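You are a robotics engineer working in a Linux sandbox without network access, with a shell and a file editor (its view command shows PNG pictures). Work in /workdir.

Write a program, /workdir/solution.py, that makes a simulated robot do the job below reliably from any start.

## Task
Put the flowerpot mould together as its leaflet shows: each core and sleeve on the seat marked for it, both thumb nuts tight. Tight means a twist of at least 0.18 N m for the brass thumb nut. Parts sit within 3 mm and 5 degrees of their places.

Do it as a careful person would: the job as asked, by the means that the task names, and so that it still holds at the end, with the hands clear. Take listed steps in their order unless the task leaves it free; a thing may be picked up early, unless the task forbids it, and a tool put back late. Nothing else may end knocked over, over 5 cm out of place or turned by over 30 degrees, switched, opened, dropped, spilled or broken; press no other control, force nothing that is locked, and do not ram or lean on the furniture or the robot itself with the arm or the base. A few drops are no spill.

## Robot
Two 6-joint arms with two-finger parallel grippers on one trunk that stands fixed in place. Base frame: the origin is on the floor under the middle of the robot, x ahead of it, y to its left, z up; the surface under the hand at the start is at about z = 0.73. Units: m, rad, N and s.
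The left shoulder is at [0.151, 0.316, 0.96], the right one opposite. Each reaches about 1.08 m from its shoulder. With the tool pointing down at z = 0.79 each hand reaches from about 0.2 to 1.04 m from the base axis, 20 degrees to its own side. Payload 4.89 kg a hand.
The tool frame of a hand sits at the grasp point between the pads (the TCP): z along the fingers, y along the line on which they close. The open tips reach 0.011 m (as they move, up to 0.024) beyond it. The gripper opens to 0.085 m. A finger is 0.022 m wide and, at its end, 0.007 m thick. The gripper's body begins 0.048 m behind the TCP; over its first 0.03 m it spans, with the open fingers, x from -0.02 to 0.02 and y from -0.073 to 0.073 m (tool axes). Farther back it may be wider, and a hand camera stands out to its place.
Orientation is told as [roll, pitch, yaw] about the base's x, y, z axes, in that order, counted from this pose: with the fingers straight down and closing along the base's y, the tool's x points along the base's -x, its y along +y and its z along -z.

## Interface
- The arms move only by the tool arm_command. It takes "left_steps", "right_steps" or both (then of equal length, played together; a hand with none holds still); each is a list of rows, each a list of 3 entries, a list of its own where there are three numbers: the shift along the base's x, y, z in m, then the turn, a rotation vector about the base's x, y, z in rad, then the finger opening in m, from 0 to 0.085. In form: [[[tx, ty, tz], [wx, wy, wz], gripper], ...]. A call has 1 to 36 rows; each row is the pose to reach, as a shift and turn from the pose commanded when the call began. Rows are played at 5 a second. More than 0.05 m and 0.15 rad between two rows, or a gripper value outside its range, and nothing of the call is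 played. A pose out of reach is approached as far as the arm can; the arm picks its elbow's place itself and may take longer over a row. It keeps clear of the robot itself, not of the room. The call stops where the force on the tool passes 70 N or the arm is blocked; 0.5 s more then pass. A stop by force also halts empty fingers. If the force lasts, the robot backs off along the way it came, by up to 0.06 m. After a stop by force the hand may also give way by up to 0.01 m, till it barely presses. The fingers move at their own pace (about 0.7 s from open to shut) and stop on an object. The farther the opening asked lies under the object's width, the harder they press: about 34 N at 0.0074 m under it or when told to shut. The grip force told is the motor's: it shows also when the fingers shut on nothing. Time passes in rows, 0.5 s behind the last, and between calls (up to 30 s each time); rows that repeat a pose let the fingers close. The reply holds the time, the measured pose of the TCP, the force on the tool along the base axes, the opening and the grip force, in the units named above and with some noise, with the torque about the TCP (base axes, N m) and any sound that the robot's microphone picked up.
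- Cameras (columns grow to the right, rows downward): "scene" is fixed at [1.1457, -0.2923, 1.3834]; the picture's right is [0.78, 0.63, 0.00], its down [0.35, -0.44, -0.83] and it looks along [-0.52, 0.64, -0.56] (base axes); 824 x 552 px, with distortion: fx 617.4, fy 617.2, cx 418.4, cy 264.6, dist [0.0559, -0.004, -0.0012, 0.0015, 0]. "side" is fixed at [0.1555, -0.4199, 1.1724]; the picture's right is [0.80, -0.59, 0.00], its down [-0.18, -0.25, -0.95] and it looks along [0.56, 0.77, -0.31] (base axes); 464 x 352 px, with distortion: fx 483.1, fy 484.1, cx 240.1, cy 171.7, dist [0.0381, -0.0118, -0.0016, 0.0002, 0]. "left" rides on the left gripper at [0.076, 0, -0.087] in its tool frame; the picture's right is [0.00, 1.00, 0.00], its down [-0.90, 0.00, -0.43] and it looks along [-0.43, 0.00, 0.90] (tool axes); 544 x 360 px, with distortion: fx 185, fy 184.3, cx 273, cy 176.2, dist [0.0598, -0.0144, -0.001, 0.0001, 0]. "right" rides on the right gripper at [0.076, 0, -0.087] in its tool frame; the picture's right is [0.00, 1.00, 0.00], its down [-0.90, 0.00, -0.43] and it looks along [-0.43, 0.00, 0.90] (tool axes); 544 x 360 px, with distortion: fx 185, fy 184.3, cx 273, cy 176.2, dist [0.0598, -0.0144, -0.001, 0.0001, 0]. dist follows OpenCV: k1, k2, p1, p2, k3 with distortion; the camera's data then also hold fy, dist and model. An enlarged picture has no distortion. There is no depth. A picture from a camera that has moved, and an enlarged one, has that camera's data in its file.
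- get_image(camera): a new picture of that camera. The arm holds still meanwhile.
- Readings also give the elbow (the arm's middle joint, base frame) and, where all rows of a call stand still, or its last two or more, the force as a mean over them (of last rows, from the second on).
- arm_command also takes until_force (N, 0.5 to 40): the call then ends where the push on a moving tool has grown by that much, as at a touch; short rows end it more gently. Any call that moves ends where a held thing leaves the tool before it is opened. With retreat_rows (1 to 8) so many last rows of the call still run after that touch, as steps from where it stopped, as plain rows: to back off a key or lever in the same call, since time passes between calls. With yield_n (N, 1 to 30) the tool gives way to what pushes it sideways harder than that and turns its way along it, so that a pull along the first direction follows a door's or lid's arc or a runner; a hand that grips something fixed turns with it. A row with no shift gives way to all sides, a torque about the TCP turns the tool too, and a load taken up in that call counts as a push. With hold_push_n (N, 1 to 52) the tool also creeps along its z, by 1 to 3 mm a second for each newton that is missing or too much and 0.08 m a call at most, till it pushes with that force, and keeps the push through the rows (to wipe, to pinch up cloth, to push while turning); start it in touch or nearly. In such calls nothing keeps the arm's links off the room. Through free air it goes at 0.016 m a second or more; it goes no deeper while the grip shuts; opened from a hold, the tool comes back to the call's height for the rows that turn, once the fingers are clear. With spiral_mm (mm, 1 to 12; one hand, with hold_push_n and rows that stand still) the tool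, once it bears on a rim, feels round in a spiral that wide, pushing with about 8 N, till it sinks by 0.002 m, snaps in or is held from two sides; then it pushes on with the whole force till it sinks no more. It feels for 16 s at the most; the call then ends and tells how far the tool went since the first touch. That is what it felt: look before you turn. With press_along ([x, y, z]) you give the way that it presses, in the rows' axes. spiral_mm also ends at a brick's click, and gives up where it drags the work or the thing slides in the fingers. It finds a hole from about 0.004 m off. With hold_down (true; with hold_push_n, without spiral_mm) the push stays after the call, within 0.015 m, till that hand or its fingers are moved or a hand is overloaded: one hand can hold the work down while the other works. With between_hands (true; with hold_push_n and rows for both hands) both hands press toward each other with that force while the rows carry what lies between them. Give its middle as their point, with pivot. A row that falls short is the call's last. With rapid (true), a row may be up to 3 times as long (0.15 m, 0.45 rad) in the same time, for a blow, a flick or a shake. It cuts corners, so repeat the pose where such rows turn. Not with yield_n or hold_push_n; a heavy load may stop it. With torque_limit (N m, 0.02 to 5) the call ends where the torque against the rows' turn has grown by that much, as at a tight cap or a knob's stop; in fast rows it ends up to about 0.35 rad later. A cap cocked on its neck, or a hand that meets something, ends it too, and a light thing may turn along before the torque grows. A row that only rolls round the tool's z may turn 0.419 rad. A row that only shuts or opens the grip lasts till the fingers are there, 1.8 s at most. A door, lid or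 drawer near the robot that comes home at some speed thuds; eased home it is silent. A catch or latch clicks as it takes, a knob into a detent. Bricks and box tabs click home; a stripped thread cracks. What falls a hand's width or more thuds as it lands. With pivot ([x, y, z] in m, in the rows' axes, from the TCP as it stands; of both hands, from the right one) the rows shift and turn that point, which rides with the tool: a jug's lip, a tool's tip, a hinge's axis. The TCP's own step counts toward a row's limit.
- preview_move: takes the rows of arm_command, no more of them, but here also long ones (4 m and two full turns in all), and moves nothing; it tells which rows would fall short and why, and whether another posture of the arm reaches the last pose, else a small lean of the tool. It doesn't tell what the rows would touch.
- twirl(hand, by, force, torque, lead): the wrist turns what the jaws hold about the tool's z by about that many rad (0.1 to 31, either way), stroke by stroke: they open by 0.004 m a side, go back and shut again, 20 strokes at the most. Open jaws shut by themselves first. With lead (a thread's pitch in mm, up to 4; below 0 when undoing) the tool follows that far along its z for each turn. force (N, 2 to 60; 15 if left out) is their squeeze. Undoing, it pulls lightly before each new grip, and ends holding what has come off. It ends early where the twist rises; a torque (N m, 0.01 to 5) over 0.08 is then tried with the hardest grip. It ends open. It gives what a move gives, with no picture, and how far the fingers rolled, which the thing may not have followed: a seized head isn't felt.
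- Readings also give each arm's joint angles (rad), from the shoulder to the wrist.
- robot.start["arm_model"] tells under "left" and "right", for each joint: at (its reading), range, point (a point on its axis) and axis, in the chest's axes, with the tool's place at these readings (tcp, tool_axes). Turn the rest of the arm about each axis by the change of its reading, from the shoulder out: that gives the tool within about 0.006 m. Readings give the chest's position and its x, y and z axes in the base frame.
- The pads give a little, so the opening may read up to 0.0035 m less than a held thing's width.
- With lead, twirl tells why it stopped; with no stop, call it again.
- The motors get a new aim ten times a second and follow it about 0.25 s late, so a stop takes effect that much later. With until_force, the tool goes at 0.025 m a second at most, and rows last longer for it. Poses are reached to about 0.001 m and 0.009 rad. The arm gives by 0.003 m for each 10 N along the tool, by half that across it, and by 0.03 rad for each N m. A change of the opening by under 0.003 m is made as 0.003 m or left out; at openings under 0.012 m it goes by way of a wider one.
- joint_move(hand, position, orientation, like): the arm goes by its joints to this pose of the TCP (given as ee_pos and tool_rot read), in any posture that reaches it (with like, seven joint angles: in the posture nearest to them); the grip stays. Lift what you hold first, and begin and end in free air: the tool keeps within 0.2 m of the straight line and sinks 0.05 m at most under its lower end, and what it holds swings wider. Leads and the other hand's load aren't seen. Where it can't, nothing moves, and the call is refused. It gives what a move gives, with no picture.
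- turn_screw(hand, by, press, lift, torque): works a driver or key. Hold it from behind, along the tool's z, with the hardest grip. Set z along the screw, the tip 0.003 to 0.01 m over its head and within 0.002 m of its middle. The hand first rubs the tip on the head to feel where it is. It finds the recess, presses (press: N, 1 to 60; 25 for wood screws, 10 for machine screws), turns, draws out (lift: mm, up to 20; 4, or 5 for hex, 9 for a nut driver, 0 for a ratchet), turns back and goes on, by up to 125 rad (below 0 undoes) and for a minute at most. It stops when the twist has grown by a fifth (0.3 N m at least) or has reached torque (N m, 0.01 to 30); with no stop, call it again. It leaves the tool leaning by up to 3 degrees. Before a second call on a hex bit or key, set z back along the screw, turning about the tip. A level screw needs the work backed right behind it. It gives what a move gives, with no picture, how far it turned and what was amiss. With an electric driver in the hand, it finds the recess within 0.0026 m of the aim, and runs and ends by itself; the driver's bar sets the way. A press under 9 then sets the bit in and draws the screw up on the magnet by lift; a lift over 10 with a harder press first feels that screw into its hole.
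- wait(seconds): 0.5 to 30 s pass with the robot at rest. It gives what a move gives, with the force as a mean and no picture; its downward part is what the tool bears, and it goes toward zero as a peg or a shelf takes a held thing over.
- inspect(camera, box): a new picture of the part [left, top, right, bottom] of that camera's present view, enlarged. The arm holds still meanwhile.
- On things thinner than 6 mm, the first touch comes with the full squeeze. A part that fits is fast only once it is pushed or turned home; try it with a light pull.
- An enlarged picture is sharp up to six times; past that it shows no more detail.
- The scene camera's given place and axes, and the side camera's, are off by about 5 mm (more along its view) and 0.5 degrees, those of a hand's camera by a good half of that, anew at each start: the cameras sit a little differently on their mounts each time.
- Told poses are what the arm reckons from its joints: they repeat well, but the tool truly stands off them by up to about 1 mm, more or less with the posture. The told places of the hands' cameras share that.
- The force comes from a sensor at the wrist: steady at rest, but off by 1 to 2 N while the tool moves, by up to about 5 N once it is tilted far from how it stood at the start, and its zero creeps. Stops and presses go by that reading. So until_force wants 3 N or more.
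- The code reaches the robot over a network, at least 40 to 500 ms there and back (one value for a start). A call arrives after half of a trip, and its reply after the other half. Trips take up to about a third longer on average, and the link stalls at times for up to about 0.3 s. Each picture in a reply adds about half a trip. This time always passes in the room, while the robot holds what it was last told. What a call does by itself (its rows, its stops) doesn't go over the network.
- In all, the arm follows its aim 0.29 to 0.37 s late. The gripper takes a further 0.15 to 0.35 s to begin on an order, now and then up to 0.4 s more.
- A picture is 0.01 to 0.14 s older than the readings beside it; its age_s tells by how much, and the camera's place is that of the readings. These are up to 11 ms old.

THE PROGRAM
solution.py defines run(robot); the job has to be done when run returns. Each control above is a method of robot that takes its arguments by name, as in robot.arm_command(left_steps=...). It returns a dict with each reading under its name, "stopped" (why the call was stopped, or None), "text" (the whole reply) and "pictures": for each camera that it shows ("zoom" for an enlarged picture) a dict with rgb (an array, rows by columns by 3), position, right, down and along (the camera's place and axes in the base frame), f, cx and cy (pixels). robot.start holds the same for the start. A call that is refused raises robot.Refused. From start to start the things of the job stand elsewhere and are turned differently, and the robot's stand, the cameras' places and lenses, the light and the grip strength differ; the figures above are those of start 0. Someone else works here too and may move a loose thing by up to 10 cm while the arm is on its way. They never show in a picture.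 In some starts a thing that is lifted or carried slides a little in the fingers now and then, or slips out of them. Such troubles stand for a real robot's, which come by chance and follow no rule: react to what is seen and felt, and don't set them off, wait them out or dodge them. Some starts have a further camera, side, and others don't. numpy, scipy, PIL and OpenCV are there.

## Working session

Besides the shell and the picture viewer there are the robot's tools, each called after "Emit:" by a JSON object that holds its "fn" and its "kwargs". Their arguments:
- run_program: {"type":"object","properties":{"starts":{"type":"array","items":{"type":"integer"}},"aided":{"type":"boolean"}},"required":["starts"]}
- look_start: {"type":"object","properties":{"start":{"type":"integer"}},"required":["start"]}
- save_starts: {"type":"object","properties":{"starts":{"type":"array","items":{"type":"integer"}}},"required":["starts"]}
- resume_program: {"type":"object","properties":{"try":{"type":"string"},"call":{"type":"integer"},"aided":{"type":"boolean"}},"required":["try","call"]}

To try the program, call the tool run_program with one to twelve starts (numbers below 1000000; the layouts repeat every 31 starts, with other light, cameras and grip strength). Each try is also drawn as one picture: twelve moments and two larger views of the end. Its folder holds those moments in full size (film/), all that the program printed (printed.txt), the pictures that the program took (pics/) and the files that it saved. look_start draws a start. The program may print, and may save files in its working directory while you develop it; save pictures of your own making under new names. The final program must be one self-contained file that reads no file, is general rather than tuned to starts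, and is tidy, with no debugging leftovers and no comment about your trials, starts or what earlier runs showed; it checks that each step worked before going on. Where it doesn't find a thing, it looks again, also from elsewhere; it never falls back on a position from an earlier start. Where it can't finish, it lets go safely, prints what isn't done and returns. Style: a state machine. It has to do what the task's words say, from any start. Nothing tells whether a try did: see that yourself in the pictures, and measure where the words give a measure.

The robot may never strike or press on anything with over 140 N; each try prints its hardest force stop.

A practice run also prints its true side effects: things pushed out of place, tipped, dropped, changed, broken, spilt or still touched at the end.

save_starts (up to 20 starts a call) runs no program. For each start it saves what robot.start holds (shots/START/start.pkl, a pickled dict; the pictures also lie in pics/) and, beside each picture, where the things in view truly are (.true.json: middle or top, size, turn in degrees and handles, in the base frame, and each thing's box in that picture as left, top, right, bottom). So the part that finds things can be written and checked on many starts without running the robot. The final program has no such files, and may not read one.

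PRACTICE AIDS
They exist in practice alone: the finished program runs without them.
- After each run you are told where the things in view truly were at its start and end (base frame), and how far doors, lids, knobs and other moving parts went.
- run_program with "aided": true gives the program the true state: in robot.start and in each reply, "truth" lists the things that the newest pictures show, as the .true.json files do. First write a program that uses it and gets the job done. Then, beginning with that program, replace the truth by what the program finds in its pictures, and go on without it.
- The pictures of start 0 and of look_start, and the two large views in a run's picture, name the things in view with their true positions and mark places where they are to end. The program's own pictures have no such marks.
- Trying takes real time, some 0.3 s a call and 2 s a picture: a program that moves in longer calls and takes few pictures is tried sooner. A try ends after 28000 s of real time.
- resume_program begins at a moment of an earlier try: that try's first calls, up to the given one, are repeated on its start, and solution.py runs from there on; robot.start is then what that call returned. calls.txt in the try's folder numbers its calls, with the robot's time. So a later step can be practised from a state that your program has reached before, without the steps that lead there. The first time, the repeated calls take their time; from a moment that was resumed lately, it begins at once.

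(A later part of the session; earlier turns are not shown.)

```bash
cd /workdir; ls; ls src dev runs; wc -l src/*; cat dev/build.sh
```

```text
dev
pics
runs
shots
solution.py
src
start0
dev:
a.out
a1.py
a2.py
a3.py
b.out
ba.py
build.sh
cal7.pkl
e1.py
exp_drop.py
geo.py
lib.py
lib0.py
m.png
m2.png
mont.py
rec.py
sheet.py
sheet0.png
sheet12.png
sheet18.png
sheet24.png
sheet30.png
sheet6.png
src_v1
t1.py
t10.py
t11.py
t12.py
t13.py
t2.py
t3.py
t4.py
t5.py
t6.py
t7.out
t7.pkl
t7.py
t8.out
t8.py
t9.py
tail.py
tr.py
x6.pkl
x_reach.py
x_short.py

runs:
002_start1
004_start1
005_start1
006_start1
007_start0
007_start10
007_start2
007_start3
007_start5
007_start9
008_start4
009_start16
009_start4
010_start4
011_start0
011_start1
011_start19
011_start22
011_start25
011_start29
011_start3
011_start5
012_start11
012_start13
012_start17
012_start2
012_start20
012_start27
012_start4
012_start7
013_start13
013_start2
014_start13
014_start2
014_start5

src:
10_head.py
20_view.py
30_plate.py
40_parts.py
45_astray.py
50_room.py
60_plan.py
70_hand.py
80_job.py
   66 src/10_head.py
  109 src/20_view.py
   80 src/30_plate.py
  287 src/40_parts.py
  121 src/45_astray.py
  239 src/50_room.py
  247 src/60_plan.py
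  114 src/70_hand.py
  493 src/80_job.py
 1756 total
#!/bin/bash
# [INJECT=p] [EXTRA=file] build.sh [run-dir call STATE]
cd /workdir; cat src/*.py dev/tail.py $EXTRA > solution.py
[ -n "$INJECT" ] && echo "_INJECT = $INJECT" >> solution.py
if [ -n "$1" ]; then python3 - "$@" <<'PY'
import sys,pickle,base64
S=pickle.load(open(f'runs/{sys.argv[1]}/states.pkl','rb')); k=(int(sys.argv[2]),sys.argv[3])
open('solution.py','a').write(f"\n_RESUME = ({k[0]}, {k[1]!r}, {base64.b64encode(S[k])!r})\n")
PY
fi
python3 -c "import solution" && wc -l solution.py
```

```bash
cd /workdir; cat src/10_head.py src/50_room.py
```

```text
"""Puts the flowerpot mould together with the left arm and its hand camera.

The leaflet's order is kept: cores, sleeves, spacers, clamp bar, thumb nuts, pouring cups.
Lengths are in metres, angles in radians, forces in newtons.
"""
from dataclasses import dataclass, field, replace
from enum import Enum, auto
from functools import partial
from itertools import product

import cv2
import numpy as np
from scipy.ndimage import maximum_filter1d
from scipy.spatial.transform import Rotation

MM = 0.001
UP = np.array([0.0, 0.0, 1.0])


# ---------------------------------------------------------------- geometry

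def turn(vector):
    return Rotation.from_rotvec(vector).as_matrix()


def rot_z(angle):
    c, s = np.cos(angle), np.sin(angle)
    return np.array([[c, -s, 0.0], [s, c, 0.0], [0.0, 0.0, 1.0]])


def wrap(angle, period=2 * np.pi):
    return (angle + period / 2) % period - period / 2


def unit(vectors):
    return vectors / np.maximum(np.linalg.norm(vectors, axis=-1, keepdims=True), 1e-12)


def flat_distance(a, b):
    return float(np.hypot(a[0] - b[0], a[1] - b[1]))


def circle(radius, z=0.0, centre=(0.0, 0.0), count=32):
    """Points of a level circle, each followed by its tangent."""
    a = (np.arange(count) + 0.5) * 2 * np.pi / count
    return np.stack([centre[0] + radius * np.cos(a), centre[1] + radius * np.sin(a),
                     np.full(count, z), -np.sin(a), np.cos(a), 0 * a], 1)


def segment(a, b, count):
    """Points of a straight edge, short of its ends, each followed by its tangent."""
    a, b = np.asarray(a, float), np.asarray(b, float)
    share = ((np.arange(count) + 1) / (count + 1))[:, None]
    return np.hstack([a + share * (b - a), np.tile(unit(b - a), (count, 1))])


def rectangle(centre, half, z, step):
    corners = [(centre[0] + sx * half[0], centre[1] + sy * half[1], z)
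               for sx, sy in ((-1, -1), (1, -1), (1, 1), (-1, 1))]
    return np.vstack([segment(a, b, max(3, int(flat_distance(a, b) / step)))
                      for a, b in zip(corners, corners[1:] + corners[:1])])


def moved(outline, axes, origin):
    return np.hstack([outline[:, :3] @ axes.T + origin, outline[:, 3:] @ axes.T])



# ---------------------------------------------------------------- the arm and what it must not touch
# A pose is (x, y, z, roll, lean, yaw) of the left hand's grasp point; a positive lean lifts the camera.

SHOULDER = np.array([0.06, 0.42, 0.96])
TRUNK_FRONT = 0.19
UPPER_ARM, FOREARM = 0.425, 0.392
WRIST_BEHIND, WRIST_LINK, WRIST_ASIDE = 0.242, 0.1, 0.134
CAMERA = np.array([0.076, 0.0, -0.087])
CAMERA_PITCH = 0.446
WIDE_OPEN = 0.085
PAD_HALF = 0.011
FINGERS_DOWN = np.diag([-1.0, 1.0, -1.0])


def tool_axes(pose):
    return Rotation.from_euler("xyz", np.asarray(pose)[..., 3:]).as_matrix() @ FINGERS_DOWN


def raised(pose, by):
    return pose + np.array([0.0, 0.0, by, 0.0, 0.0, 0.0])


def posture(poses):
    """For each pose: balls (centre, radius) round the wrist's housings, and whether the joints allow it."""
    axes = tool_axes(poses)
    back = -axes[..., 2]
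    wrist = poses[:, :3] + WRIST_BEHIND * back
    x, y, z = (wrist - SHOULDER).T
    span = np.sqrt(np.maximum(x * x + y * y - WRIST_ASIDE ** 2, 1e-6))
    heading = np.arctan2(y, x) + np.arctan2(WRIST_ASIDE, span)
    ahead = np.stack([np.cos(heading), np.sin(heading), 0 * heading], 1)
    pitch = np.arctan2(np.sum(back * ahead, 1), back[:, 2])
    link = ahead * np.cos(pitch)[:, None] - UP * np.sin(pitch)[:, None]
    stretch = np.hypot(span - WRIST_LINK * np.cos(pitch), z + WRIST_LINK * np.sin(pitch))
    expected = poses[:, 5] - heading
    twist = np.arctan2(np.sum(np.cross(axes[..., 0], link) * back, 1), -np.sum(axes[..., 0] * link, 1))
    knuckle, left, lean = wrist - WRIST_LINK * link, np.cross(UP, ahead), poses[:, 4]
    meets_forearm = (lean > 0.93) & (np.sum(back * left, 1) < -0.43) & (stretch < 0.62)
    allowed = ((np.abs(expected + wrap(twist - expected)) < 2.9) & (np.abs(poses[:, 5] - 0.13) < 2.6)
               & (stretch > 0.17 + 0.1 * np.abs(lean)) & (stretch < UPPER_ARM + FOREARM - 0.02)
               & (knuckle[:, 0] > TRUNK_FRONT) & ~meets_forearm)
    centres = np.stack([wrist, knuckle, knuckle + 0.147 * left], 1)
    return centres, np.array([0.06, 0.055, 0.05]), allowed


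def finger_reach(opening):
    """How far the fingertips stand out beyond the grasp point."""
    return np.sqrt(0.0573 ** 2 - (opening / 2 - 0.0051) ** 2) - 0.0327


def hand_shape(opening):
    """Balls (x, y, z, radius) in the tool's frame that trace the fingers, the body and the camera."""
    inner, tip = opening / 2, finger_reach(opening)
    contour = np.array([(0.02, 0.0, -0.048), (0.02, 0.015, -0.048), (PAD_HALF, inner, tip - 0.0375),
                        (PAD_HALF, inner, tip), (PAD_HALF, inner + 0.007, tip),
                        (PAD_HALF, inner + 0.014, tip - 0.006), (0.0135, inner + 0.032, tip - 0.04),
                        (0.02, 0.064 + 0.1 * opening, -0.062 - 0.3 * opening)])
    trace = np.vstack([np.linspace(a, b, int(np.linalg.norm(b - a) / 0.007) + 1, endpoint=False)
                       for a, b in zip(contour[:-1], contour[1:])] + [contour[-1:]])
    balls = [(across * x, side * y, z, 0.0)
             for x, y, z in trace for side in (-1, 1) for across in (-1, -0.33, 0.33, 1)]
    balls += [(0.0, 0.0, z, 0.042) for z in np.arange(-0.09, -0.21, -0.03)]
    balls += [(-0.045, y, z, 0.015) for y in (-0.008, 0.008) for z in (-0.092, -0.117)]
    balls += [(0.055, 0.0, -0.103, 0.02), (0.074, 0.0, -0.103, 0.02), (0.086, 0.0, -0.097, 0.02)]
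    return np.array(balls)


def robot_balls(poses, shape):
    """For each pose: the centres of the balls round hand and wrist; their radii; whether the joints allow it."""
    centres, radii, allowed = posture(poses)
    points = poses[:, None, :3] + shape[:, :3] @ tool_axes(poses).transpose(0, 2, 1)
    return np.concatenate([points, centres], 1), np.append(shape[:, 3], radii), allowed


def part_points(part):
    sort = part.kind
    if sort is BAR:
        points = np.vstack([rectangle((0, 0), BAR_HALF, z, 6 * MM) for z in (0.0, sort.height)]
                           + [segment((-BAR_HALF[0], 0, 0), (BAR_HALF[0], 0, 0), 24)])
    else:
        points = np.vstack([circle(radius, z, count=12) for radius, z in sort.profile])[:, :3] @ rot_z(np.pi / 12)
    return points[:, :3] @ part.axes.T + part.origin


def lowest(part):
    return part_points(part)[:, 2].min()


def part_block(part):
    """An upright block round a part: (x, y, yaw, half length, half width, rounding, top)."""
    sort, top = part.kind, part_points(part)[:, 2].max()
    if sort is BAR:
        return (*part.origin[:2], part.yaw, *BAR_HALF, 0.0, top)
    x, y, z = part.axes[:, 2]
    length, rounding = np.hypot(x, y) * (sort.height + sort.peg) / 2, abs(z) * sort.radius
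    return (*part.middle[:2], np.arctan2(y, x), length, sort.radius - rounding, rounding, top)


def beside(block, points):
    """The level distance of points from a block's side, negative inside."""
    x, y, yaw, length, width, rounding, _ = block
    x, y = points[..., 0] - x, points[..., 1] - y
    along = np.abs(x * np.cos(yaw) + y * np.sin(yaw)) - length
    across = np.abs(y * np.cos(yaw) - x * np.sin(yaw)) - width
    beyond = np.sqrt(np.maximum(along, 0) ** 2 + np.maximum(across, 0) ** 2)
    return beyond + np.minimum(np.maximum(along, across), 0) - rounding


def outside(block, points):
    return np.maximum(beside(block, points), points[..., 2] - block[-1])


def overlap(a, b):
    """Whether two parts would take up the same room on the table."""
    a, b = (b, a) if b.kind is BAR else (a, b)
    return beside(part_block(a), b.middle) < b.kind.radius - 3 * MM


# The fixed things of the workplace in the plate's frame: (x, y, half length, half width, rounding, top).
CORE_RACK = (0.035, 0.144, 0.074, 0.022, 0.0, -0.001)
CUP_RACK = (0.035, -0.151, 0.074, 0.020, 0.0, -0.001)
PLATE = (*PLATE_MIDDLE, *PLATE_HALF, 0.0, 0.0)
TABLE = (0.0, 0.0, 1.0, 1.0, 0.0, -PLATE_HEIGHT)
SUPPORTS = (CORE_RACK, CUP_RACK, PLATE, TABLE)
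STUDS = tuple((0.0, y, 0.0, 0.0, 0.003, STUD_HEIGHT) for y in (-STUD_Y, STUD_Y))
OTHER_KIT = ((0.0465, -0.37, 0.0625, 0.1, 0.0, 0.102), (0.194, -0.374, 0.032, 0.1, 0.0, 0.125),
             (0.103, -0.359, 0.133, 0.1, 0.0, 0.008))
WALL_Y = 0.265
LEAFLET_SLOPE = 0.55         # from the upright, away from the robot


def home_of(sort):
    """What the loose parts of a kind stand on or in."""
    return CUP_RACK if sort is CUP else CORE_RACK if sort in CORES else TABLE


class Room:
    """What is known of the workplace: the plate, the leaflet's foot, and the parts."""

    def __init__(self, plate):
        self.origin, self.yaw = plate[:3], plate[3]
        self.axes = rot_z(self.yaw)
        self.table = self.origin[2] - PLATE_HEIGHT
        self.leaflet = (0.22, 0.0)       # x = first + second * y, in the plate's frame
        self.parts = []
        self.shunned = []                # poses that have gone wrong

    def point(self, x, y, z=0.0):
        return self.origin + self.axes @ (x, y, z)

    def local(self, points):
        return (points - self.origin) @ self.axes

    def support(self, point):
        """The rack, plate or table under a point."""
        x, y, _ = self.local(point)
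        return next((s for s in SUPPORTS if abs(x - s[0]) < s[2] and abs(y - s[1]) < s[3]), TABLE)

    def place(self, fixture):
        x, y, *size, top = fixture
        return (*self.point(x, y)[:2], self.yaw, *size, self.origin[2] + top)

    def blocks(self, without=None):
        return ([self.place(fixture) for fixture in SUPPORTS + STUDS + OTHER_KIT]
                + [part_block(part) for part in self.parts if part is not without])

    def ground(self, point):
        """The top of the highest thing under a point."""
        return max(block[-1] for block in self.blocks() if beside(block, point) < 0)

    def at_home(self, part):
        """Whether a part stands as the loose parts of this job do."""
        home = home_of(part.kind)
        return (part.upright and self.support(part.origin) is home and abs(self.local(part.origin)[2] - home[-1]) < MM
                and self.from_walls(part.origin) > 0 and all(beside(self.place(k), part.origin) > 0 for k in OTHER_KIT))

    def from_walls(self, points):
        """The distance of points from the wall and the leaflet, whichever is nearer."""
        x, y, z = np.moveaxis(self.local(points), -1, 0)
        before = (self.leaflet[0] + self.leaflet[1] * y - x) / np.hypot(1.0, self.leaflet[1])
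        return np.minimum(WALL_Y - y, before * np.cos(LEAFLET_SLOPE) + (z + PLATE_HEIGHT) * np.sin(LEAFLET_SLOPE))

    def gaps(self, points, radii=0.0, floor=0.0, without=None):
        """From each ball to the nearest thing; mere points may come close to what is no higher than `floor`."""
        least = self.from_walls(points)
        for block in self.blocks(without):
            counted = np.broadcast_to((radii > 0) | (block[-1] > floor + 2 * MM), least.shape)
            least[counted] = np.minimum(least[counted], outside(block, points[counted]))
        return least - radii

    def clearance(self, poses, shape, floor=0.0, without=None):
        """For each pose: the gap between the robot and the room, negative where it can't be taken."""
        points, radii, allowed = robot_balls(poses, shape)
        for pose in self.shunned:
            allowed &= np.any(np.abs(poses - pose) > (0.025, 0.025, np.inf, 0.2, 0.2, 0.3), 1)
        return np.where(allowed, self.gaps(points, radii, floor, without).min(1), -1.0)

    def lift_needed(self, poses, shape, margin):
        """For each pose: how far it must rise to pass over all that comes within `margin` of the robot."""
        points, radii, _ = robot_balls(poses, shape)
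        ground = np.max([np.where(beside(block, points) < radii + margin, block[-1], 0.0)
                         for block in self.blocks()], 0)
        return np.max(ground + radii - points[..., 2], 1)

    def solids(self, sort):
        """The blocks that a part of this kind can't be in; it may well be round a stud or a core."""
        return ([self.place(fixture) for fixture in SUPPORTS + OTHER_KIT]
                + [part_block(part) for part in self.parts if not (sort in SLEEVES and part.kind in CORES)])

    def has_room(self, sort, points):
        """Whether the middle of a resting part can be at each point: clear of all, but not far above it."""
        gap = np.min([outside(block, points) for block in self.solids(sort)], 0)
        return (gap > 1 * MM) & (gap < (0.05 if sort is BAR else 0.026)) & (self.from_walls(points) > 4 * MM)

    def rested(self, part):
        """A measured part set down exactly on what is under it; None if it can't be where it was measured."""
        body = np.linspace(part.at(3 * MM), part.at(part.kind.height - 3 * MM), 5)
        if min(outside(block, body).min() for block in self.solids(part.kind)) < 0.5 * MM:
            return None
        ground = self.place(self.support(part.middle))[-1]
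        for foot in [lowest(part)] + [part.origin[2]] * part.upright:
            if abs(foot - ground) < 2.5 * MM:
                return replace(part, origin=part.origin + (ground - foot) * UP)
        return part if self.gaps(np.vstack([part_points(part), body])).min() < 3.5 * MM else None


def measure_leaflet(view, room):
    """The line along which the pale leaflet stands on the table, as Room keeps it; None if it doesn't show."""
    offsets, slopes = np.meshgrid(np.arange(0.19, 0.36, 2 * MM), np.arange(-0.3, 0.31, 0.02), indexing="ij")
    y = np.linspace(-0.12, 0.12, 25)
    x = offsets[..., None] + slopes[..., None] * y
    before, behind = (view.colours(np.stack(np.broadcast_arrays(x + shift, y, -PLATE_HEIGHT), -1) @ room.axes.T
                                   + room.origin)[..., 2] for shift in (-3 * MM, 3 * MM))
    step = np.log((behind + 10) / (before + 10))
    score = np.median(step, -1) + 0.2 * step.mean(-1)
    best = np.unravel_index(np.argmax(score), score.shape)
    return (offsets[best], slopes[best]) if score[best] > 0.2 else None
```

```bash
cd /workdir; cat src/60_plan.py
```

```text
# ---------------------------------------------------------------- planning
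# A grip is a part as it lies in the tool's frame.

LEANS = np.concatenate([np.arange(-10, 0) * 0.08, np.arange(14) * 0.084])
TURNS = np.arange(24) * np.pi / 12
GRIP_PLAY = (0.016, 0.009)       # how much wider than a part the fingers come down over it
RELEASE_PLAY = 0.008
TIP_GAP = 1.5 * MM               # between the fingertips and what a part rests on
DEEPEST = 5 * MM                 # how far the fingertips reach past the middle of a part's band
LEAST_GAP, GOOD_GAP = 2.5 * MM, 10 * MM
HEADROOM = 0.012
WRIST_ALONE = np.zeros((0, 4))


@dataclass
class Grasp:
    pose: np.ndarray
    opening: float
    grip: Part
    rest: float              # the tilt at which the part is to be set aside; None if it goes to its seat


def in_tool(part, pose):
    axes = tool_axes(pose)
    return replace(part, origin=axes.T @ (part.origin - pose[:3]), axes=axes.T @ part.axes)


def in_base(grip, pose):
    axes = tool_axes(pose)
    return replace(grip, origin=axes @ grip.origin + pose[:3], axes=axes @ grip.axes)


def loaded_shape(grip, opening):
    return np.vstack([hand_shape(opening), np.pad(part_points(grip), ((0, 0), (0, 1)))])


def poses_for(grip, middle, axes, turns):
    """The poses that give a gripped part this middle and these axes, turned about the upright by each of `turns`."""
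    roll, lean, yaw = Rotation.from_matrix(axes @ grip.axes.T @ FINGERS_DOWN).as_euler("xyz")
    poses = np.array([(0.0, 0.0, 0.0, roll, lean, wrap(yaw + each)) for each in turns])
    poses[:, :3] = middle - tool_axes(poses) @ grip.middle
    return poses


def tightness(gaps):
    """The cost of a narrow gap; endless where it is too narrow."""
    return np.where(gaps < LEAST_GAP, np.inf, 3 * np.maximum(1 - gaps / GOOD_GAP, 0) ** 2)


def plan_setting(room, grip, seated, now, without=None):
    """The best pose for making a gripped part the `seated` one, and its cost."""
    poses = poses_for(grip, seated.middle, seated.axes, (0.0, np.pi) if grip.kind is BAR else TURNS)
    costs = (tightness(room.clearance(poses, hand_shape(grip.width + RELEASE_PLAY), seated.origin[2], without))
             + 0.15 * np.abs(poses[:, 5] - now[5]) + 0.3 * np.abs(np.cos(poses[:, 5] - room.yaw)))
    return poses[np.argmin(costs)], costs.min()


def regrip_poses(sort, tilt, yaws):
    """Where the hand needs room to take a part from the origin: from straight above, or leaning to turn it over."""
    ahead, lean = (0.018, min(sort.lying_tilt - 0.65, LEANS[-1])) if tilt else (0.0, 0.0)
    return np.array([(*(rot_z(yaw) @ (ahead, 0.0, 0.024)), 0.0, lean, wrap(yaw)) for yaw in yaws])


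def plan_parking(room, grip, tilt, now, without=None):
    """The best pose for resting a gripped part at a tilt on a free spot of the table, and its cost."""
    sort, axes = grip.kind, attitude(tilt, room.yaw)
    spots = np.array([room.point(x, y, -PLATE_HEIGHT)
                      for x in np.arange(-0.22, 0.22, 0.02) for y in np.arange(-0.22, 0.21, 0.02)])
    free = room.gaps(spots, floor=room.table, without=without)
    spots, free = np.pad(spots, ((0, 0), (0, 3)))[free > sort.radius + GOOD_GAP], free[free > sort.radius + GOOD_GAP]
    rise = -lowest(centred(sort, np.zeros(3), axes)) * UP
    poses = (spots[:, None] + poses_for(grip, rise, axes, TURNS)).reshape(-1, 6)
    later = (spots[:, None] + regrip_poses(sort, tilt, room.yaw + TURNS)).reshape(-1, 6)
    costs = (np.repeat(3 * np.linalg.norm((spots - now)[:, :2], axis=1) + 30 * np.maximum(0.06 - free, 0), len(TURNS))
             + 0.1 * np.abs(poses[:, 5] - now[5])
             + tightness(room.clearance(poses, WRIST_ALONE) - 2 * MM) + tightness(room.clearance(later, WRIST_ALONE) - 6 * MM))
    loaded, empty = loaded_shape(grip, grip.width + RELEASE_PLAY), hand_shape(2 * sort.radius + GRIP_PLAY[0])
    best, least = None, np.inf
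    for some in np.array_split(np.argsort(costs), len(costs) // 100)[:20]:
        if costs[some[0]] + 0.4 >= least:
            break
        total = (costs[some] + tightness(room.clearance(poses[some], loaded, room.table, without))
                 + tightness(room.clearance(later[some], empty, room.table, without) - 2 * MM))
        if total.min() < least:
            best, least = poses[some[np.argmin(total)]], total.min()
    return best, least


def pad_grips(sort, axes, floors, offset):
    """Ways to hold a part that has these axes in the tool's frame, each after its cost.

    The fingertips stay above the `floors`, planes given as (normal, height) in the part's frame.
    """
    if abs(axes[1, 2]) > 0.5:
        hold, line = (sort.height - sort.peg) / 2 * UP, 3 * MM * axes[:, 1]
    else:
        hold, line = np.array([offset, 0.0, sort.band.mean()]), np.ptp(sort.band) / 2 * axes[:, 2]
    grip = Part(sort, np.zeros(3), axes)
    x = np.arange(-8, 9) * 1.5 * MM
    depth = np.full(len(x), DEEPEST)
    for normal, height in floors:
        up = axes @ normal
        sunk = x * up[0] + PAD_HALF * abs(up[0]) + (grip.width / 2 + 0.015) * abs(up[1])
        depth = np.minimum(depth, (hold @ normal - height - TIP_GAP - sunk) / -up[2])
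    x, depth = np.tile(x, 2), np.append(depth, depth - 3 * MM)
    along = np.linspace(-1, 1, 15)[:, None]
    covered = 2 * np.linalg.norm(line) * np.mean(np.clip((PAD_HALF - np.abs(x + along * line[0])) / (5 * MM), 0, 1)
                                                 * np.clip((depth - along * line[2]) / (2 * MM), 0, 1), 0)
    costs = np.where(covered > 1.5 * MM, 3 * MM / (covered + 1e-9) + 20 * np.abs(x) - 20 * depth, np.inf)
    origins = np.stack([x, 0 * x, finger_reach(grip.width) - depth], 1) - axes @ hold
    origins[:, 1] = -grip.span.mean()
    best = np.argmin(costs)
    return [(costs[k] + 0.7 * (k != best), replace(grip, origin=origins[k]))
            for k in range(len(x)) if np.isfinite(costs[k]) and (k - best) % 17 in (0, 2, 15, 4, 13)]


def strain(lean):
    return abs(lean) + 0.5 * lean ** 2


def possible_grips(part, floor):
    """All ways to hold a part as (cost, grip, rest); the nearer that brings it to its seat, the cheaper."""
    sort, options = part.kind, []
    sides = [0.0] if part.upright and sort is not BAR else [0.0, np.pi]
    if sort is not BAR and abs(part.axes[2, 2]) < 0.45:
        sides += [np.pi / 2, -np.pi / 2]
    offsets = (0.0, 0.025, -0.025, 0.05, -0.05, 0.065, -0.065) if sort is BAR else (0.0,)
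    for side, lean in product(sides, LEANS):
        frame = part.axes if sort is BAR else rot_z(part.yaw)
        axes = (frame @ tool_axes([0, 0, 0, 0, lean, side])).T @ part.axes
        rests = {None: 0.0, 0.0: 3.0}
        if abs(axes[1, 2]) > 0.5:
            rests = {part.tilt: 13.0}
        elif sort is not BAR and not part.upright:
            rests.update({sort.lying_tilt: 12.0, np.pi: 24.0})
        for (rest, cost), offset in product(rests.items(), offsets):
            resting = Part(sort, np.zeros(3), attitude(rest or 0.0, 0.0))
            up = axes @ resting.axes[2]
            next_lean = np.arctan2(up[0], -up[2])
            unfit = rest is None and (abs(offset) > 0.035 or (sort is NUT and abs(next_lean) > 0.05))
            if LEANS[0] - 0.01 < next_lean < LEANS[-1] + 0.01 and not unfit:
                floors = [(part.axes[2], floor - part.origin[2]),
                          (resting.axes[2], 0.0 if rest is None else lowest(resting))]
                cost += strain(lean) + strain(next_lean) + 15 * abs(offset) + 0.5 * (lean < -0.65)
                options += [(cost + more, grip, rest) for more, grip in pad_grips(sort, axes, floors, offset)]
    return options


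def plan_grasp(room, part, seated, now):
    """The best Grasp for a part, or None."""
    floor = max(lowest(part), room.place(room.support(part.middle))[-1])
    ends = [part, part.end_for_end()] if part.kind is SPACER and not part.upright else [part]
    options = sorted(((*option, end) for end in ends for option in possible_grips(end, floor)), key=lambda o: o[0])
    turns = TURNS + room.yaw - part.yaw if part.kind is not BAR and abs(part.axes[2, 2]) > 0.999 else (0.0,)
    best, least, parking = None, np.inf, {}
    for cost, grip, rest, end in options:
        if cost >= least:
            break
        poses = poses_for(grip, end.middle, end.axes, turns)
        costs = np.array([cost + 0.5 * narrow + 0.03 * np.abs(poses[:, 5] - now[5])
                          + tightness(room.clearance(poses, hand_shape(grip.width + play), floor, part))
                          for narrow, play in enumerate(GRIP_PLAY)])
        if costs.min() >= least:
            continue
        if rest is None:
            setting, more = plan_setting(room, grip, seated, poses[np.argmin(costs.min(0))], part)
            costs += more + 0.15 * (np.abs(poses[:, 5] - setting[5]) - abs(poses[np.argmin(costs.min(0)), 5] - setting[5]))
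        else:
            key = (rest, grip.axes.round(3).tobytes())
            if key not in parking:
                parking[key] = plan_parking(room, grip, rest, poses[0], part)[1]
            costs += parking[key] / 2
        if costs.min() < least:
            narrow, k = np.unravel_index(np.argmin(costs), costs.shape)
            best, least = Grasp(poses[k], grip.width + GRIP_PLAY[narrow], grip, rest), costs.min()
    return best


def viewing_pose(point, distance, lean, yaw, above=0.3):
    """The pose that has a point `above` rad over the middle of the picture, clear of the fingers."""
    sight = np.array([np.sin(above - CAMERA_PITCH), 0.0, np.cos(above - CAMERA_PITCH)])
    pose = np.array([0.0, 0.0, 0.0, 0.0, lean, yaw])
    pose[:3] = point - tool_axes(pose) @ (CAMERA + distance * sight)
    return pose


def plan_look(room, point, distance, now, slant=0.0, side=0.0):
    """A clear pose for looking at a point from above, or as near as can be at a `slant` from a `side`."""
    poses = np.array([viewing_pose(point, distance * more, lean, room.yaw + yaw) for more, lean, yaw
                      in product((1.0, 1.3), np.arange(-3, 6) * 0.15, np.arange(-3, 4) * np.pi / 4)])
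    sights = poses[:, :3] + tool_axes(poses) @ CAMERA - point
    rays = point + unit(sights)[:, None] * np.arange(0.03, 0.11, 0.01)[:, None]
    costs = (np.linalg.norm(unit(sights) - attitude(slant, side)[:, 2], axis=1)
             + 0.5 * np.linalg.norm(sights, axis=1) / distance + 0.06 * np.abs(poses[:, 5] - now[5])
             + 0.05 * np.abs(np.sin(2 * (poses[:, 5] - room.yaw)))
             + 0.5 * (room.gaps(rays, floor=point[2]).min(1) < 4 * MM))
    costs[room.clearance(poses, hand_shape(WIDE_OPEN)) < GOOD_GAP] = np.inf
    return poses[np.argmin(costs)] if np.isfinite(costs.min()) else None


def poses_between(a, b, step):
    """Evenly spaced poses after `a`, up to `b`."""
    count = int(max(np.linalg.norm((b - a)[:3]) / step, np.abs((b - a)[3:]).sum() / 0.14)) + 1
    return a + (b - a) * (np.arange(1, count + 1) / count)[:, None]


def poses_along(corners, step):
    return np.vstack([corners[0]] + [poses_between(a, b, step) for a, b in zip(corners[:-1], corners[1:])])


def plan_route(room, start, goal, shape, step, low):
    """The poses of a clear way that rises no more than it must, or None; a `low` one rather goes round things."""
    def via(position, share):
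        return np.append(position[:3], start[3:] + share * (goal - start)[3:])

    def wall_gaps(poses):
        points, radii, allowed = robot_balls(poses, shape)
        return np.where(allowed, np.min(room.from_walls(points) - radii, 1), -1.0)

    hub = np.append(room.point(0.03, -0.02)[:2], max(start[2], goal[2]))
    across = np.cross(UP, unit((goal - start)[:3] * (1, 1, 0)))
    ways = [[], [via(goal, 0)], [via(start, 1)], [via(hub, 0), via(hub, 1)]]
    if low:
        ways += [[via(start[:3] + share * (goal - start)[:3] + aside * across, share)]
                 for share, aside in product((0.15, 0.5, 0.85), (-0.08, -0.04, 0.04, 0.08))]
    needed = min(LEAST_GAP, wall_gaps(np.array([start, goal])).min() - 1 * MM)
    best, least = None, np.inf
    for extra, vias in product((0.0, 0.03, 0.08, 0.16), ways):
        if best is not None and (extra or not low):
            break
        corners = np.array([start, *vias, goal])
        if low:
            corners[:, 2] = min(start[2], goal[2])
        poses = poses_along(corners, step)
        heights = poses[:, 2] + np.maximum(room.lift_needed(poses, shape, step / 2) + HEADROOM, 0.0) + extra
        if low or np.any(heights > poses[:, 2]):
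            heights = maximum_filter1d(heights, 3)
            heights = np.minimum(np.maximum.accumulate(heights), np.maximum.accumulate(heights[::-1])[::-1])
        poses[:, 2] = heights
        poses = poses_along([start, *poses, goal], 1.5 * step)
        poses = poses[1:][np.abs(np.diff(poses, axis=0)).max(1) > 0.1 * MM]
        cost = np.sum(poses[:, 2] - room.table)
        if not len(poses) or (cost < least and wall_gaps(poses).min() > needed):
            best, least = poses, cost
    return best
```

```bash
cd /workdir; cat src/70_hand.py; sed -n 1,250p src/80_job.py
```

```text
# ---------------------------------------------------------------- the hand

SQUEEZE = 0.008                  # asked opening under a part's width, for the full grip
CEILING = TABLE_GUESS + 0.27     # high enough to be clear of everything
THREAD_LEAD = 1.0                # mm


class Trouble(Exception):
    """Something that did not go as planned."""


class Hand:
    """The left hand: its last readings, its moves and its camera."""

    def __init__(self, robot):
        self.robot = robot
        self.note(robot.start)
        self.asked = WIDE_OPEN
        self.mount = np.zeros(6)
        self.middles = []                    # where held parts were seen along the line of closing
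        self.first_picture, self.first_pose = robot.start["pictures"]["left"], self.pose

    @property
    def middle(self):
        return float(np.median(self.middles)) if self.middles else 0.0

    def note(self, reply):
        roll, lean, yaw = reply["left_tool_rot"]
        joints = reply["left_joint angles"]
        unwound = joints[-1] - joints[0]
        self.pose = np.array([*reply["left_ee_pos"], roll, lean, unwound + wrap(yaw - unwound)])
        self.aim = self.pose                 # what the arm is taken to be commanded to
        self.opening = reply["left_opening"]
        self.stopped = reply["stopped"]

    def holds(self, width):
        return abs(self.opening - width + 1.5 * MM) < 3 * MM

    def is_at(self, pose, shift, angle):
        return np.all(np.abs(self.pose - pose) < (shift,) * 3 + (angle,) * 3)

    def follow(self, poses, **options):
        """Plays poses; tells whether it got through without a stop."""
        for first in range(0, len(poses), 30):
            piece = poses[first:first + 30]
            turns = Rotation.from_matrix(tool_axes(piece) @ tool_axes(self.aim).T).as_rotvec()
            rows = [[shift.tolist(), spin.tolist(), self.asked]
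                    for shift, spin in zip(piece[:, :3] - self.aim[:3], turns)]
            self.note(self.robot.arm_command(left_steps=rows + rows[-1:], **options))
            if self.stopped:
                return False
            if self.is_at(piece[-1], 1.5 * MM, 0.012):
                self.aim = piece[-1]
        return True

    def travel(self, poses):
        """A way through free air, where nothing may stop the arm."""
        if not self.follow(poses):
            raise Trouble(self.stopped)

    def move(self, goal, step=0.04):
        if np.abs(goal - self.aim).max() > 0.2 * MM:
            self.travel(poses_between(self.aim, goal, step))

    def rise(self, by, step):
        self.move(raised(self.aim, np.clip(CEILING - self.aim[2], 0.0, by)), step)

    def settle(self, goal):
        """Goes to a pose and works off the joints' stickiness."""
        self.move(goal)
        for _ in range(4):
            miss = self.pose - goal
            if np.hypot(*miss[:2]) < 0.3 * MM:
                break
            self.aim = self.aim + miss * (0.6, 0.6, 0.0, 0.0, 0.0, 0.0)
            self.travel(goal[None])

    def lower(self, goal, force, gently):
        """Goes down to a pose, slowly near the heights `gently` over it; tells whether something was touched."""
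        heights = [self.aim[2] - goal[2]]
        while heights[-1] > 0:
            near = any(-2 * MM < heights[-1] - height < 6 * MM for height in gently)
            heights.append(max(heights[-1] - (1.2 * MM if near else 4 * MM), 0.0))
        return not self.follow(np.array([raised(goal, height) for height in heights]), until_force=force)

    def set_opening(self, opening):
        self.asked = float(np.clip(opening, 0.0, WIDE_OPEN))
        self.follow(self.aim[None])

    def feel_in(self):
        """Presses what it holds down and feels round for the way in."""
        self.note(self.robot.arm_command(left_steps=[[[0.0] * 3, [0.0] * 3, self.asked]] * 3, hold_push_n=10,
                                         spiral_mm=3, press_along=[0.0, 0.0, -1.0]))

    def screw(self, torque):
        """Turns a nut down, some three turns at a go; tells whether the twist rose to `torque`."""
        self.note(self.robot.twirl(hand="left", by=31, force=20, torque=torque, lead=THREAD_LEAD))
        self.asked = self.opening
        return "torque" in (self.stopped or "")

    def look(self, points):
        """An enlarged picture that just holds the points."""
        first = self.first_picture
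        carried = tool_axes(self.pose) @ tool_axes(self.first_pose).T
        camera = {key: carried @ first[key] for key in ("right", "down", "along")}
        camera["position"] = self.pose[:3] + carried @ (first["position"] - self.first_pose[:3])
        pixels = View({**first, **camera}, self.mount).project(points)
        low, high, size = pixels.min(0), pixels.max(0), np.array(first["rgb"].shape[1::-1])
        half = size / 2 * np.clip(np.max((high - low) / size), 1 / 6, 1)
        middle = np.clip((low + high) / 2, half, size - half)
        box = np.round(np.append(middle - half, middle + half)).astype(int).tolist()
        return View(self.robot.inspect(camera="left", box=box)["pictures"]["zoom"], self.mount)


# ---------------------------------------------------------------- the job

@dataclass(eq=False)
class Step:
    kind: Kind
    place: str
    seat: tuple              # in the plate's frame
    entry: float             # height over its seat at which the part meets its counterpart
    layer: int               # each layer covers the one before
    part: Part = None        # set once the part is seen to sit there
    tight: bool = False
    tries: int = 0


def leaflet_steps():
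    sizes = ("small", "medium", "large")
    studs = (("left stud", STUD_Y), ("right stud", -STUD_Y))
    clamp = SPACER.height + BAR.height
    cores = [Step(sort, f"{size} seat", (0.0, y, 0.0), sort.peg, 0) for sort, size, y in zip(CORES, sizes, SEATS)]
    return (cores[::-1]
            + [Step(sort, f"{size} seat", (0.0, y, 0.0), inner.height, 1)
               for sort, inner, size, y in zip(SLEEVES, CORES, sizes, SEATS)]
            + [Step(SPACER, stud, (0.0, y, 0.0), STUD_HEIGHT, 1) for stud, y in studs]
            + [Step(BAR, "studs", (0.0, 0.0, SPACER.height), STUD_HEIGHT - SPACER.height, 2)]
            + [Step(NUT, stud, (0.0, y, clamp), STUD_HEIGHT - clamp, 3) for stud, y in studs]
            + [Step(CUP, f"{size} sleeve's hole", (0.0, y, clamp), CUP.peg, 3) for size, y in zip(sizes, SEATS)])


class State(Enum):
    PARK = auto()
    FIND_PLATE = auto()
    CALIBRATE = auto()
    SURVEY = auto()
    CHOOSE = auto()
    LOCATE = auto()
    SEARCH = auto()
    GRASP = auto()
    SET_ASIDE = auto()
    CARRY = auto()
    INSERT = auto()
    TIGHTEN = auto()
    CHECK = auto()
    REVIEW = auto()
    RECOVER = auto()
    RETREAT = auto()
    DONE = auto()


RIGHT_PARK = np.array([0.45, -0.35, 1.08])
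BENCH_MIDDLE = np.array([0.59, 0.36, TABLE_GUESS + PLATE_HEIGHT])
OVERVIEWS = ((0.62, 0.33, 1.05, 0.0, 0.44, 0.0), (0.66, 0.25, 1.1, 0.0, 0.3, 0.0), (0.55, 0.35, 1.1, 0.0, 0.2, 0.0))
# Where the camera looks at the plate from: (sideways shift, distance, lean, yaw).
CALIBRATION_VIEWS = ((-0.15, 0.22, 0.25, 0.0), (0.05, 0.22, 0.25, 0.0), (0.0, 0.2, 0.55, -1.57),
                     (0.0, 0.19, 0.0, -1.57), (0.0, 0.2, -0.3, 0.0), (0.0, 0.19, 0.0, 1.57), (0.0, 0.22, 0.3, 2.5))
CORNERS = np.array([(1, 1, 0), (1, -1, 0), (-1, -1, 0), (-1, 1, 0)])
QUARTER_HALF, TILE_HALF = 0.13, 0.07
# The middles of the squares in which a lost part is looked for, in the plate's frame: on the table, on the mould.
TILES = ([(x, y, 0.002) for x in np.linspace(-0.24, 0.24, 5) for y in np.linspace(-0.32, 0.2, 5)]
         + [(0.0, y, 0.048) for y in (-0.055, 0.055)])
SURE_LEAD, FAINT_LEAD, BORNE_OUT = 0.7, 0.45, 0.42
HOVER = 0.06
NUT_TORQUES = (0.26, 0.26, 0.26, 0.26, 0.23, 0.2)    # lower at last, for fingers that slip on the knurl
MOST_TRIES = 24


class Assembly:
    """The state machine: each state is the method of its name and gives the next state."""

    def __init__(self, robot):
        self.robot = robot
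        self.hand = Hand(robot)
        self.steps = leaflet_steps()
        self.room = None
        self.step = self.steps[0]
        self.part = None         # the part in work, as last seen or left; without support it is only a guess
        self.grip = None         # how it lies in the fingers, while it is held
        self.rest = None         # the tilt at which it is to be set aside, if it is

    def run(self):
        state = State.PARK
        while state is not State.DONE:
            self.step.tries += state in (State.LOCATE, State.RECOVER)
            if self.step.tries > MOST_TRIES:
                state = State.RETREAT
            try:
                state = getattr(self, state.name.lower())()
            except (Trouble, self.robot.Refused) as trouble:
                print(f"{state.name}: {trouble}")
                state = State.DONE if state is State.RETREAT else State.RECOVER

    # ------------------------------------------------------------ what is known

    def loose(self, sort):
        seated = [step.part for step in self.steps]
        return [part for part in self.room.parts if part.kind is sort and part not in seated]

    def open_steps(self, sort):
        return [step for step in self.steps if step.kind is sort and step.part is None]

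    def wanted(self):
        return list(dict.fromkeys(step.kind for step in self.steps if step.part is None))

    def seated(self, step):
        """The part of a step as it is to sit."""
        return Part(step.kind, self.room.point(*step.seat), rot_z(self.room.yaw + np.pi / 2), 1.0)

    def sits(self, part, step):
        """Whether a part that was seen completes a step."""
        seated = self.seated(step)
        off = np.linalg.norm(part.origin - seated.origin)
        if part.kind is NUT:
            return part.upright and off < 1.2 * MM and step.tight
        return part.upright and off < 2.2 * MM and (part.kind is not BAR or abs(wrap(part.yaw - seated.yaw, np.pi)) < 0.03)

    def on_stud(self, part, step):
        return part.kind is NUT and part.upright and flat_distance(part.origin, self.seated(step).origin) < 2 * MM

    def forget(self):
        self.room.parts = [part for part in self.room.parts if part is not self.part]

    def believe(self, part):
        self.forget()
        self.part = part
        self.room.parts.append(part)

    def complete(self):
        self.believe(self.seated(self.step))
        self.step.part = self.part

    def height_over_seat(self):
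        return in_base(self.grip, self.hand.pose).origin[2] - self.seated(self.step).origin[2]

    def setting_pose(self):
        pose, cost = plan_setting(self.room, self.grip, self.seated(self.step), self.hand.aim)
        if not np.isfinite(cost):
            raise Trouble(f"no room for this grip at the {self.step.place}")
        return pose

    # ------------------------------------------------------------ moving

    def route(self, goal):
        hand, grip = self.hand, self.grip
        shape, step = (loaded_shape(grip, grip.width), 0.018) if grip else (hand_shape(hand.asked), 0.03)
        return None if goal is None else plan_route(self.room, hand.aim, goal, shape, step, low=bool(grip))

    def travel(self, goal):
        route = self.route(goal)
        if route is None:
            raise Trouble("no clear way")
        self.hand.travel(route)
        if not self.hand.is_at(goal, 5 * MM, 0.04):
            self.room.shunned.append(goal)
            raise Trouble("the arm fell short")

    def go_look(self, point, distance, slant=0.0, side=np.pi):
        """Takes the camera to where it sees a point; tells whether there was a way."""
        self.hand.asked = WIDE_OPEN
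        route = self.route(plan_look(self.room, point, distance, self.hand.aim, slant, self.room.yaw + side))
        if route is not None:
            self.hand.travel(route)
        return route is not None

    def put_down(self):
        """Takes the held part to be standing where it is."""
        part = squared(in_base(self.grip, self.hand.pose))
        self.believe(self.room.rested(part) or part)
        self.grip = None

    def back_off(self, width):
        """Opens the fingers a little wider than `width` and draws them up."""
        self.hand.set_opening(max(self.hand.asked, width + RELEASE_PLAY))
        self.hand.rise(HOVER, 0.02)

    # ------------------------------------------------------------ seeing

    def look_round(self, centre, half):
        """A picture of the square round a point, with the parts that stand in it."""
        square = centre + half * CORNERS @ self.room.axes.T
        return self.hand.look(np.vstack([square, square + SPACER.height * UP]))

    def look_at(self, part):
        return self.hand.look((part_points(part)[:, None] + 0.01 * CORNERS).reshape(-1, 3))

    def detect(self, view, centre, reach, kinds):
        """Enters the loose parts that a picture shows within `reach` of a point, and gives them."""
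        room, found, fresh = self.room, [], []
        for sort in kinds:
            home = room.place(home_of(sort))
            if beside(home, centre) < 1.42 * reach:
                found += filter(room.at_home, find(view, sort, np.append(centre[:2], home[-1]), reach))
        for part in sorted(found, key=lambda part: -part.support):
            rivals = [other for other in room.parts if overlap(part, other)]
            if all(other in self.loose(other.kind) and other not in fresh
                   and (other.kind is part.kind or other.support < part.support) for other in rivals):
                room.parts = [other for other in room.parts if other not in rivals] + [part]
                fresh.append(part)
        return fresh

    def scan(self, centre, slant):
        """Looks over a quarter of the work area."""
        self.go_look(centre, 0.38, slant)
        self.detect(self.look_round(centre, QUARTER_HALF + 0.06), centre, QUARTER_HALF + 0.01, [BAR])
        for tile in centre + QUARTER_HALF / 2 * CORNERS @ self.room.axes.T:
            self.detect(self.look_round(tile, TILE_HALF + 0.01), tile, TILE_HALF,
                        [sort for sort in self.wanted() if sort is not BAR])

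    def leads(self):
        """Where the lost part may be, the likeliest first; it looks round as more are asked for."""
        room, last = self.room, self.part
        sort, beneath = last.kind, np.append(last.middle[:2], room.ground(last.middle) + 0.016)
        yield centred(sort, beneath, last.axes)
        tiles = sorted([beneath] + [room.point(*tile) for tile in TILES], key=lambda tile: flat_distance(tile, beneath))
        for slant in (0.0, 0.5):
            faint = []
            for tile in tiles:
                if not self.go_look(tile, 0.36 - 0.12 * slant, slant):
                    continue
                view = self.look_round(tile - 0.016 * UP, TILE_HALF + 0.01 + 0.06 * (sort is BAR))
                found = sorted(spot(view, sort, tile, TILE_HALF, partial(room.has_room, sort)), key=lambda p: -p.support)
                yield from (lead for lead in found if lead.support > SURE_LEAD)
                faint += [lead for lead in found if FAINT_LEAD < lead.support <= SURE_LEAD]
            yield from sorted(faint, key=lambda lead: flat_distance(lead.middle, beneath) - lead.support)[:8]

    def examine(self, lead):
        """Looks at a lead from four sides; gives the part as it lies there, or None."""
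        room = self.room
        distance, half = (0.28, 0.11) if lead.kind is BAR else (0.2, 0.04)
        views = [self.look_round(lead.middle - 0.016 * UP, half)
                 for side in np.arange(4) * np.pi / 2 if self.go_look(lead.middle, distance, 0.55, side)]
        if len(views) < 2:
            return None
        part = measure(views, lead, partial(room.has_room, lead.kind))
        debug('examined', views[0], part, room.local(lead.middle) * 1000, round(lead.support, 2), room.local(part.middle) * 1000, np.degrees(part.tilt))
        return room.rested(squared(part)) if part.support > BORNE_OUT + 0.26 * (part.kind is BAR) else None

    def follow_part(self, grip):
        """Looks at the part that is to be taken and gives the pose that grips it where it is seen."""
        view = self.look_at(self.part)
        seen = confirm(view, self.part)
        debug('close', view, seen or self.part, (seen.origin - self.part.origin) * 1000 if seen else None)
        if seen is None:
            raise Trouble(f"the {grip.kind.name} is not where it was")
        self.believe(seen)
        return poses_for(grip, seen.middle, seen.axes, [0.0])[0]

    def measure_grip(self):
        """Sees how the part lies in the fingers now."""
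        part = in_base(self.grip, self.hand.pose)
```

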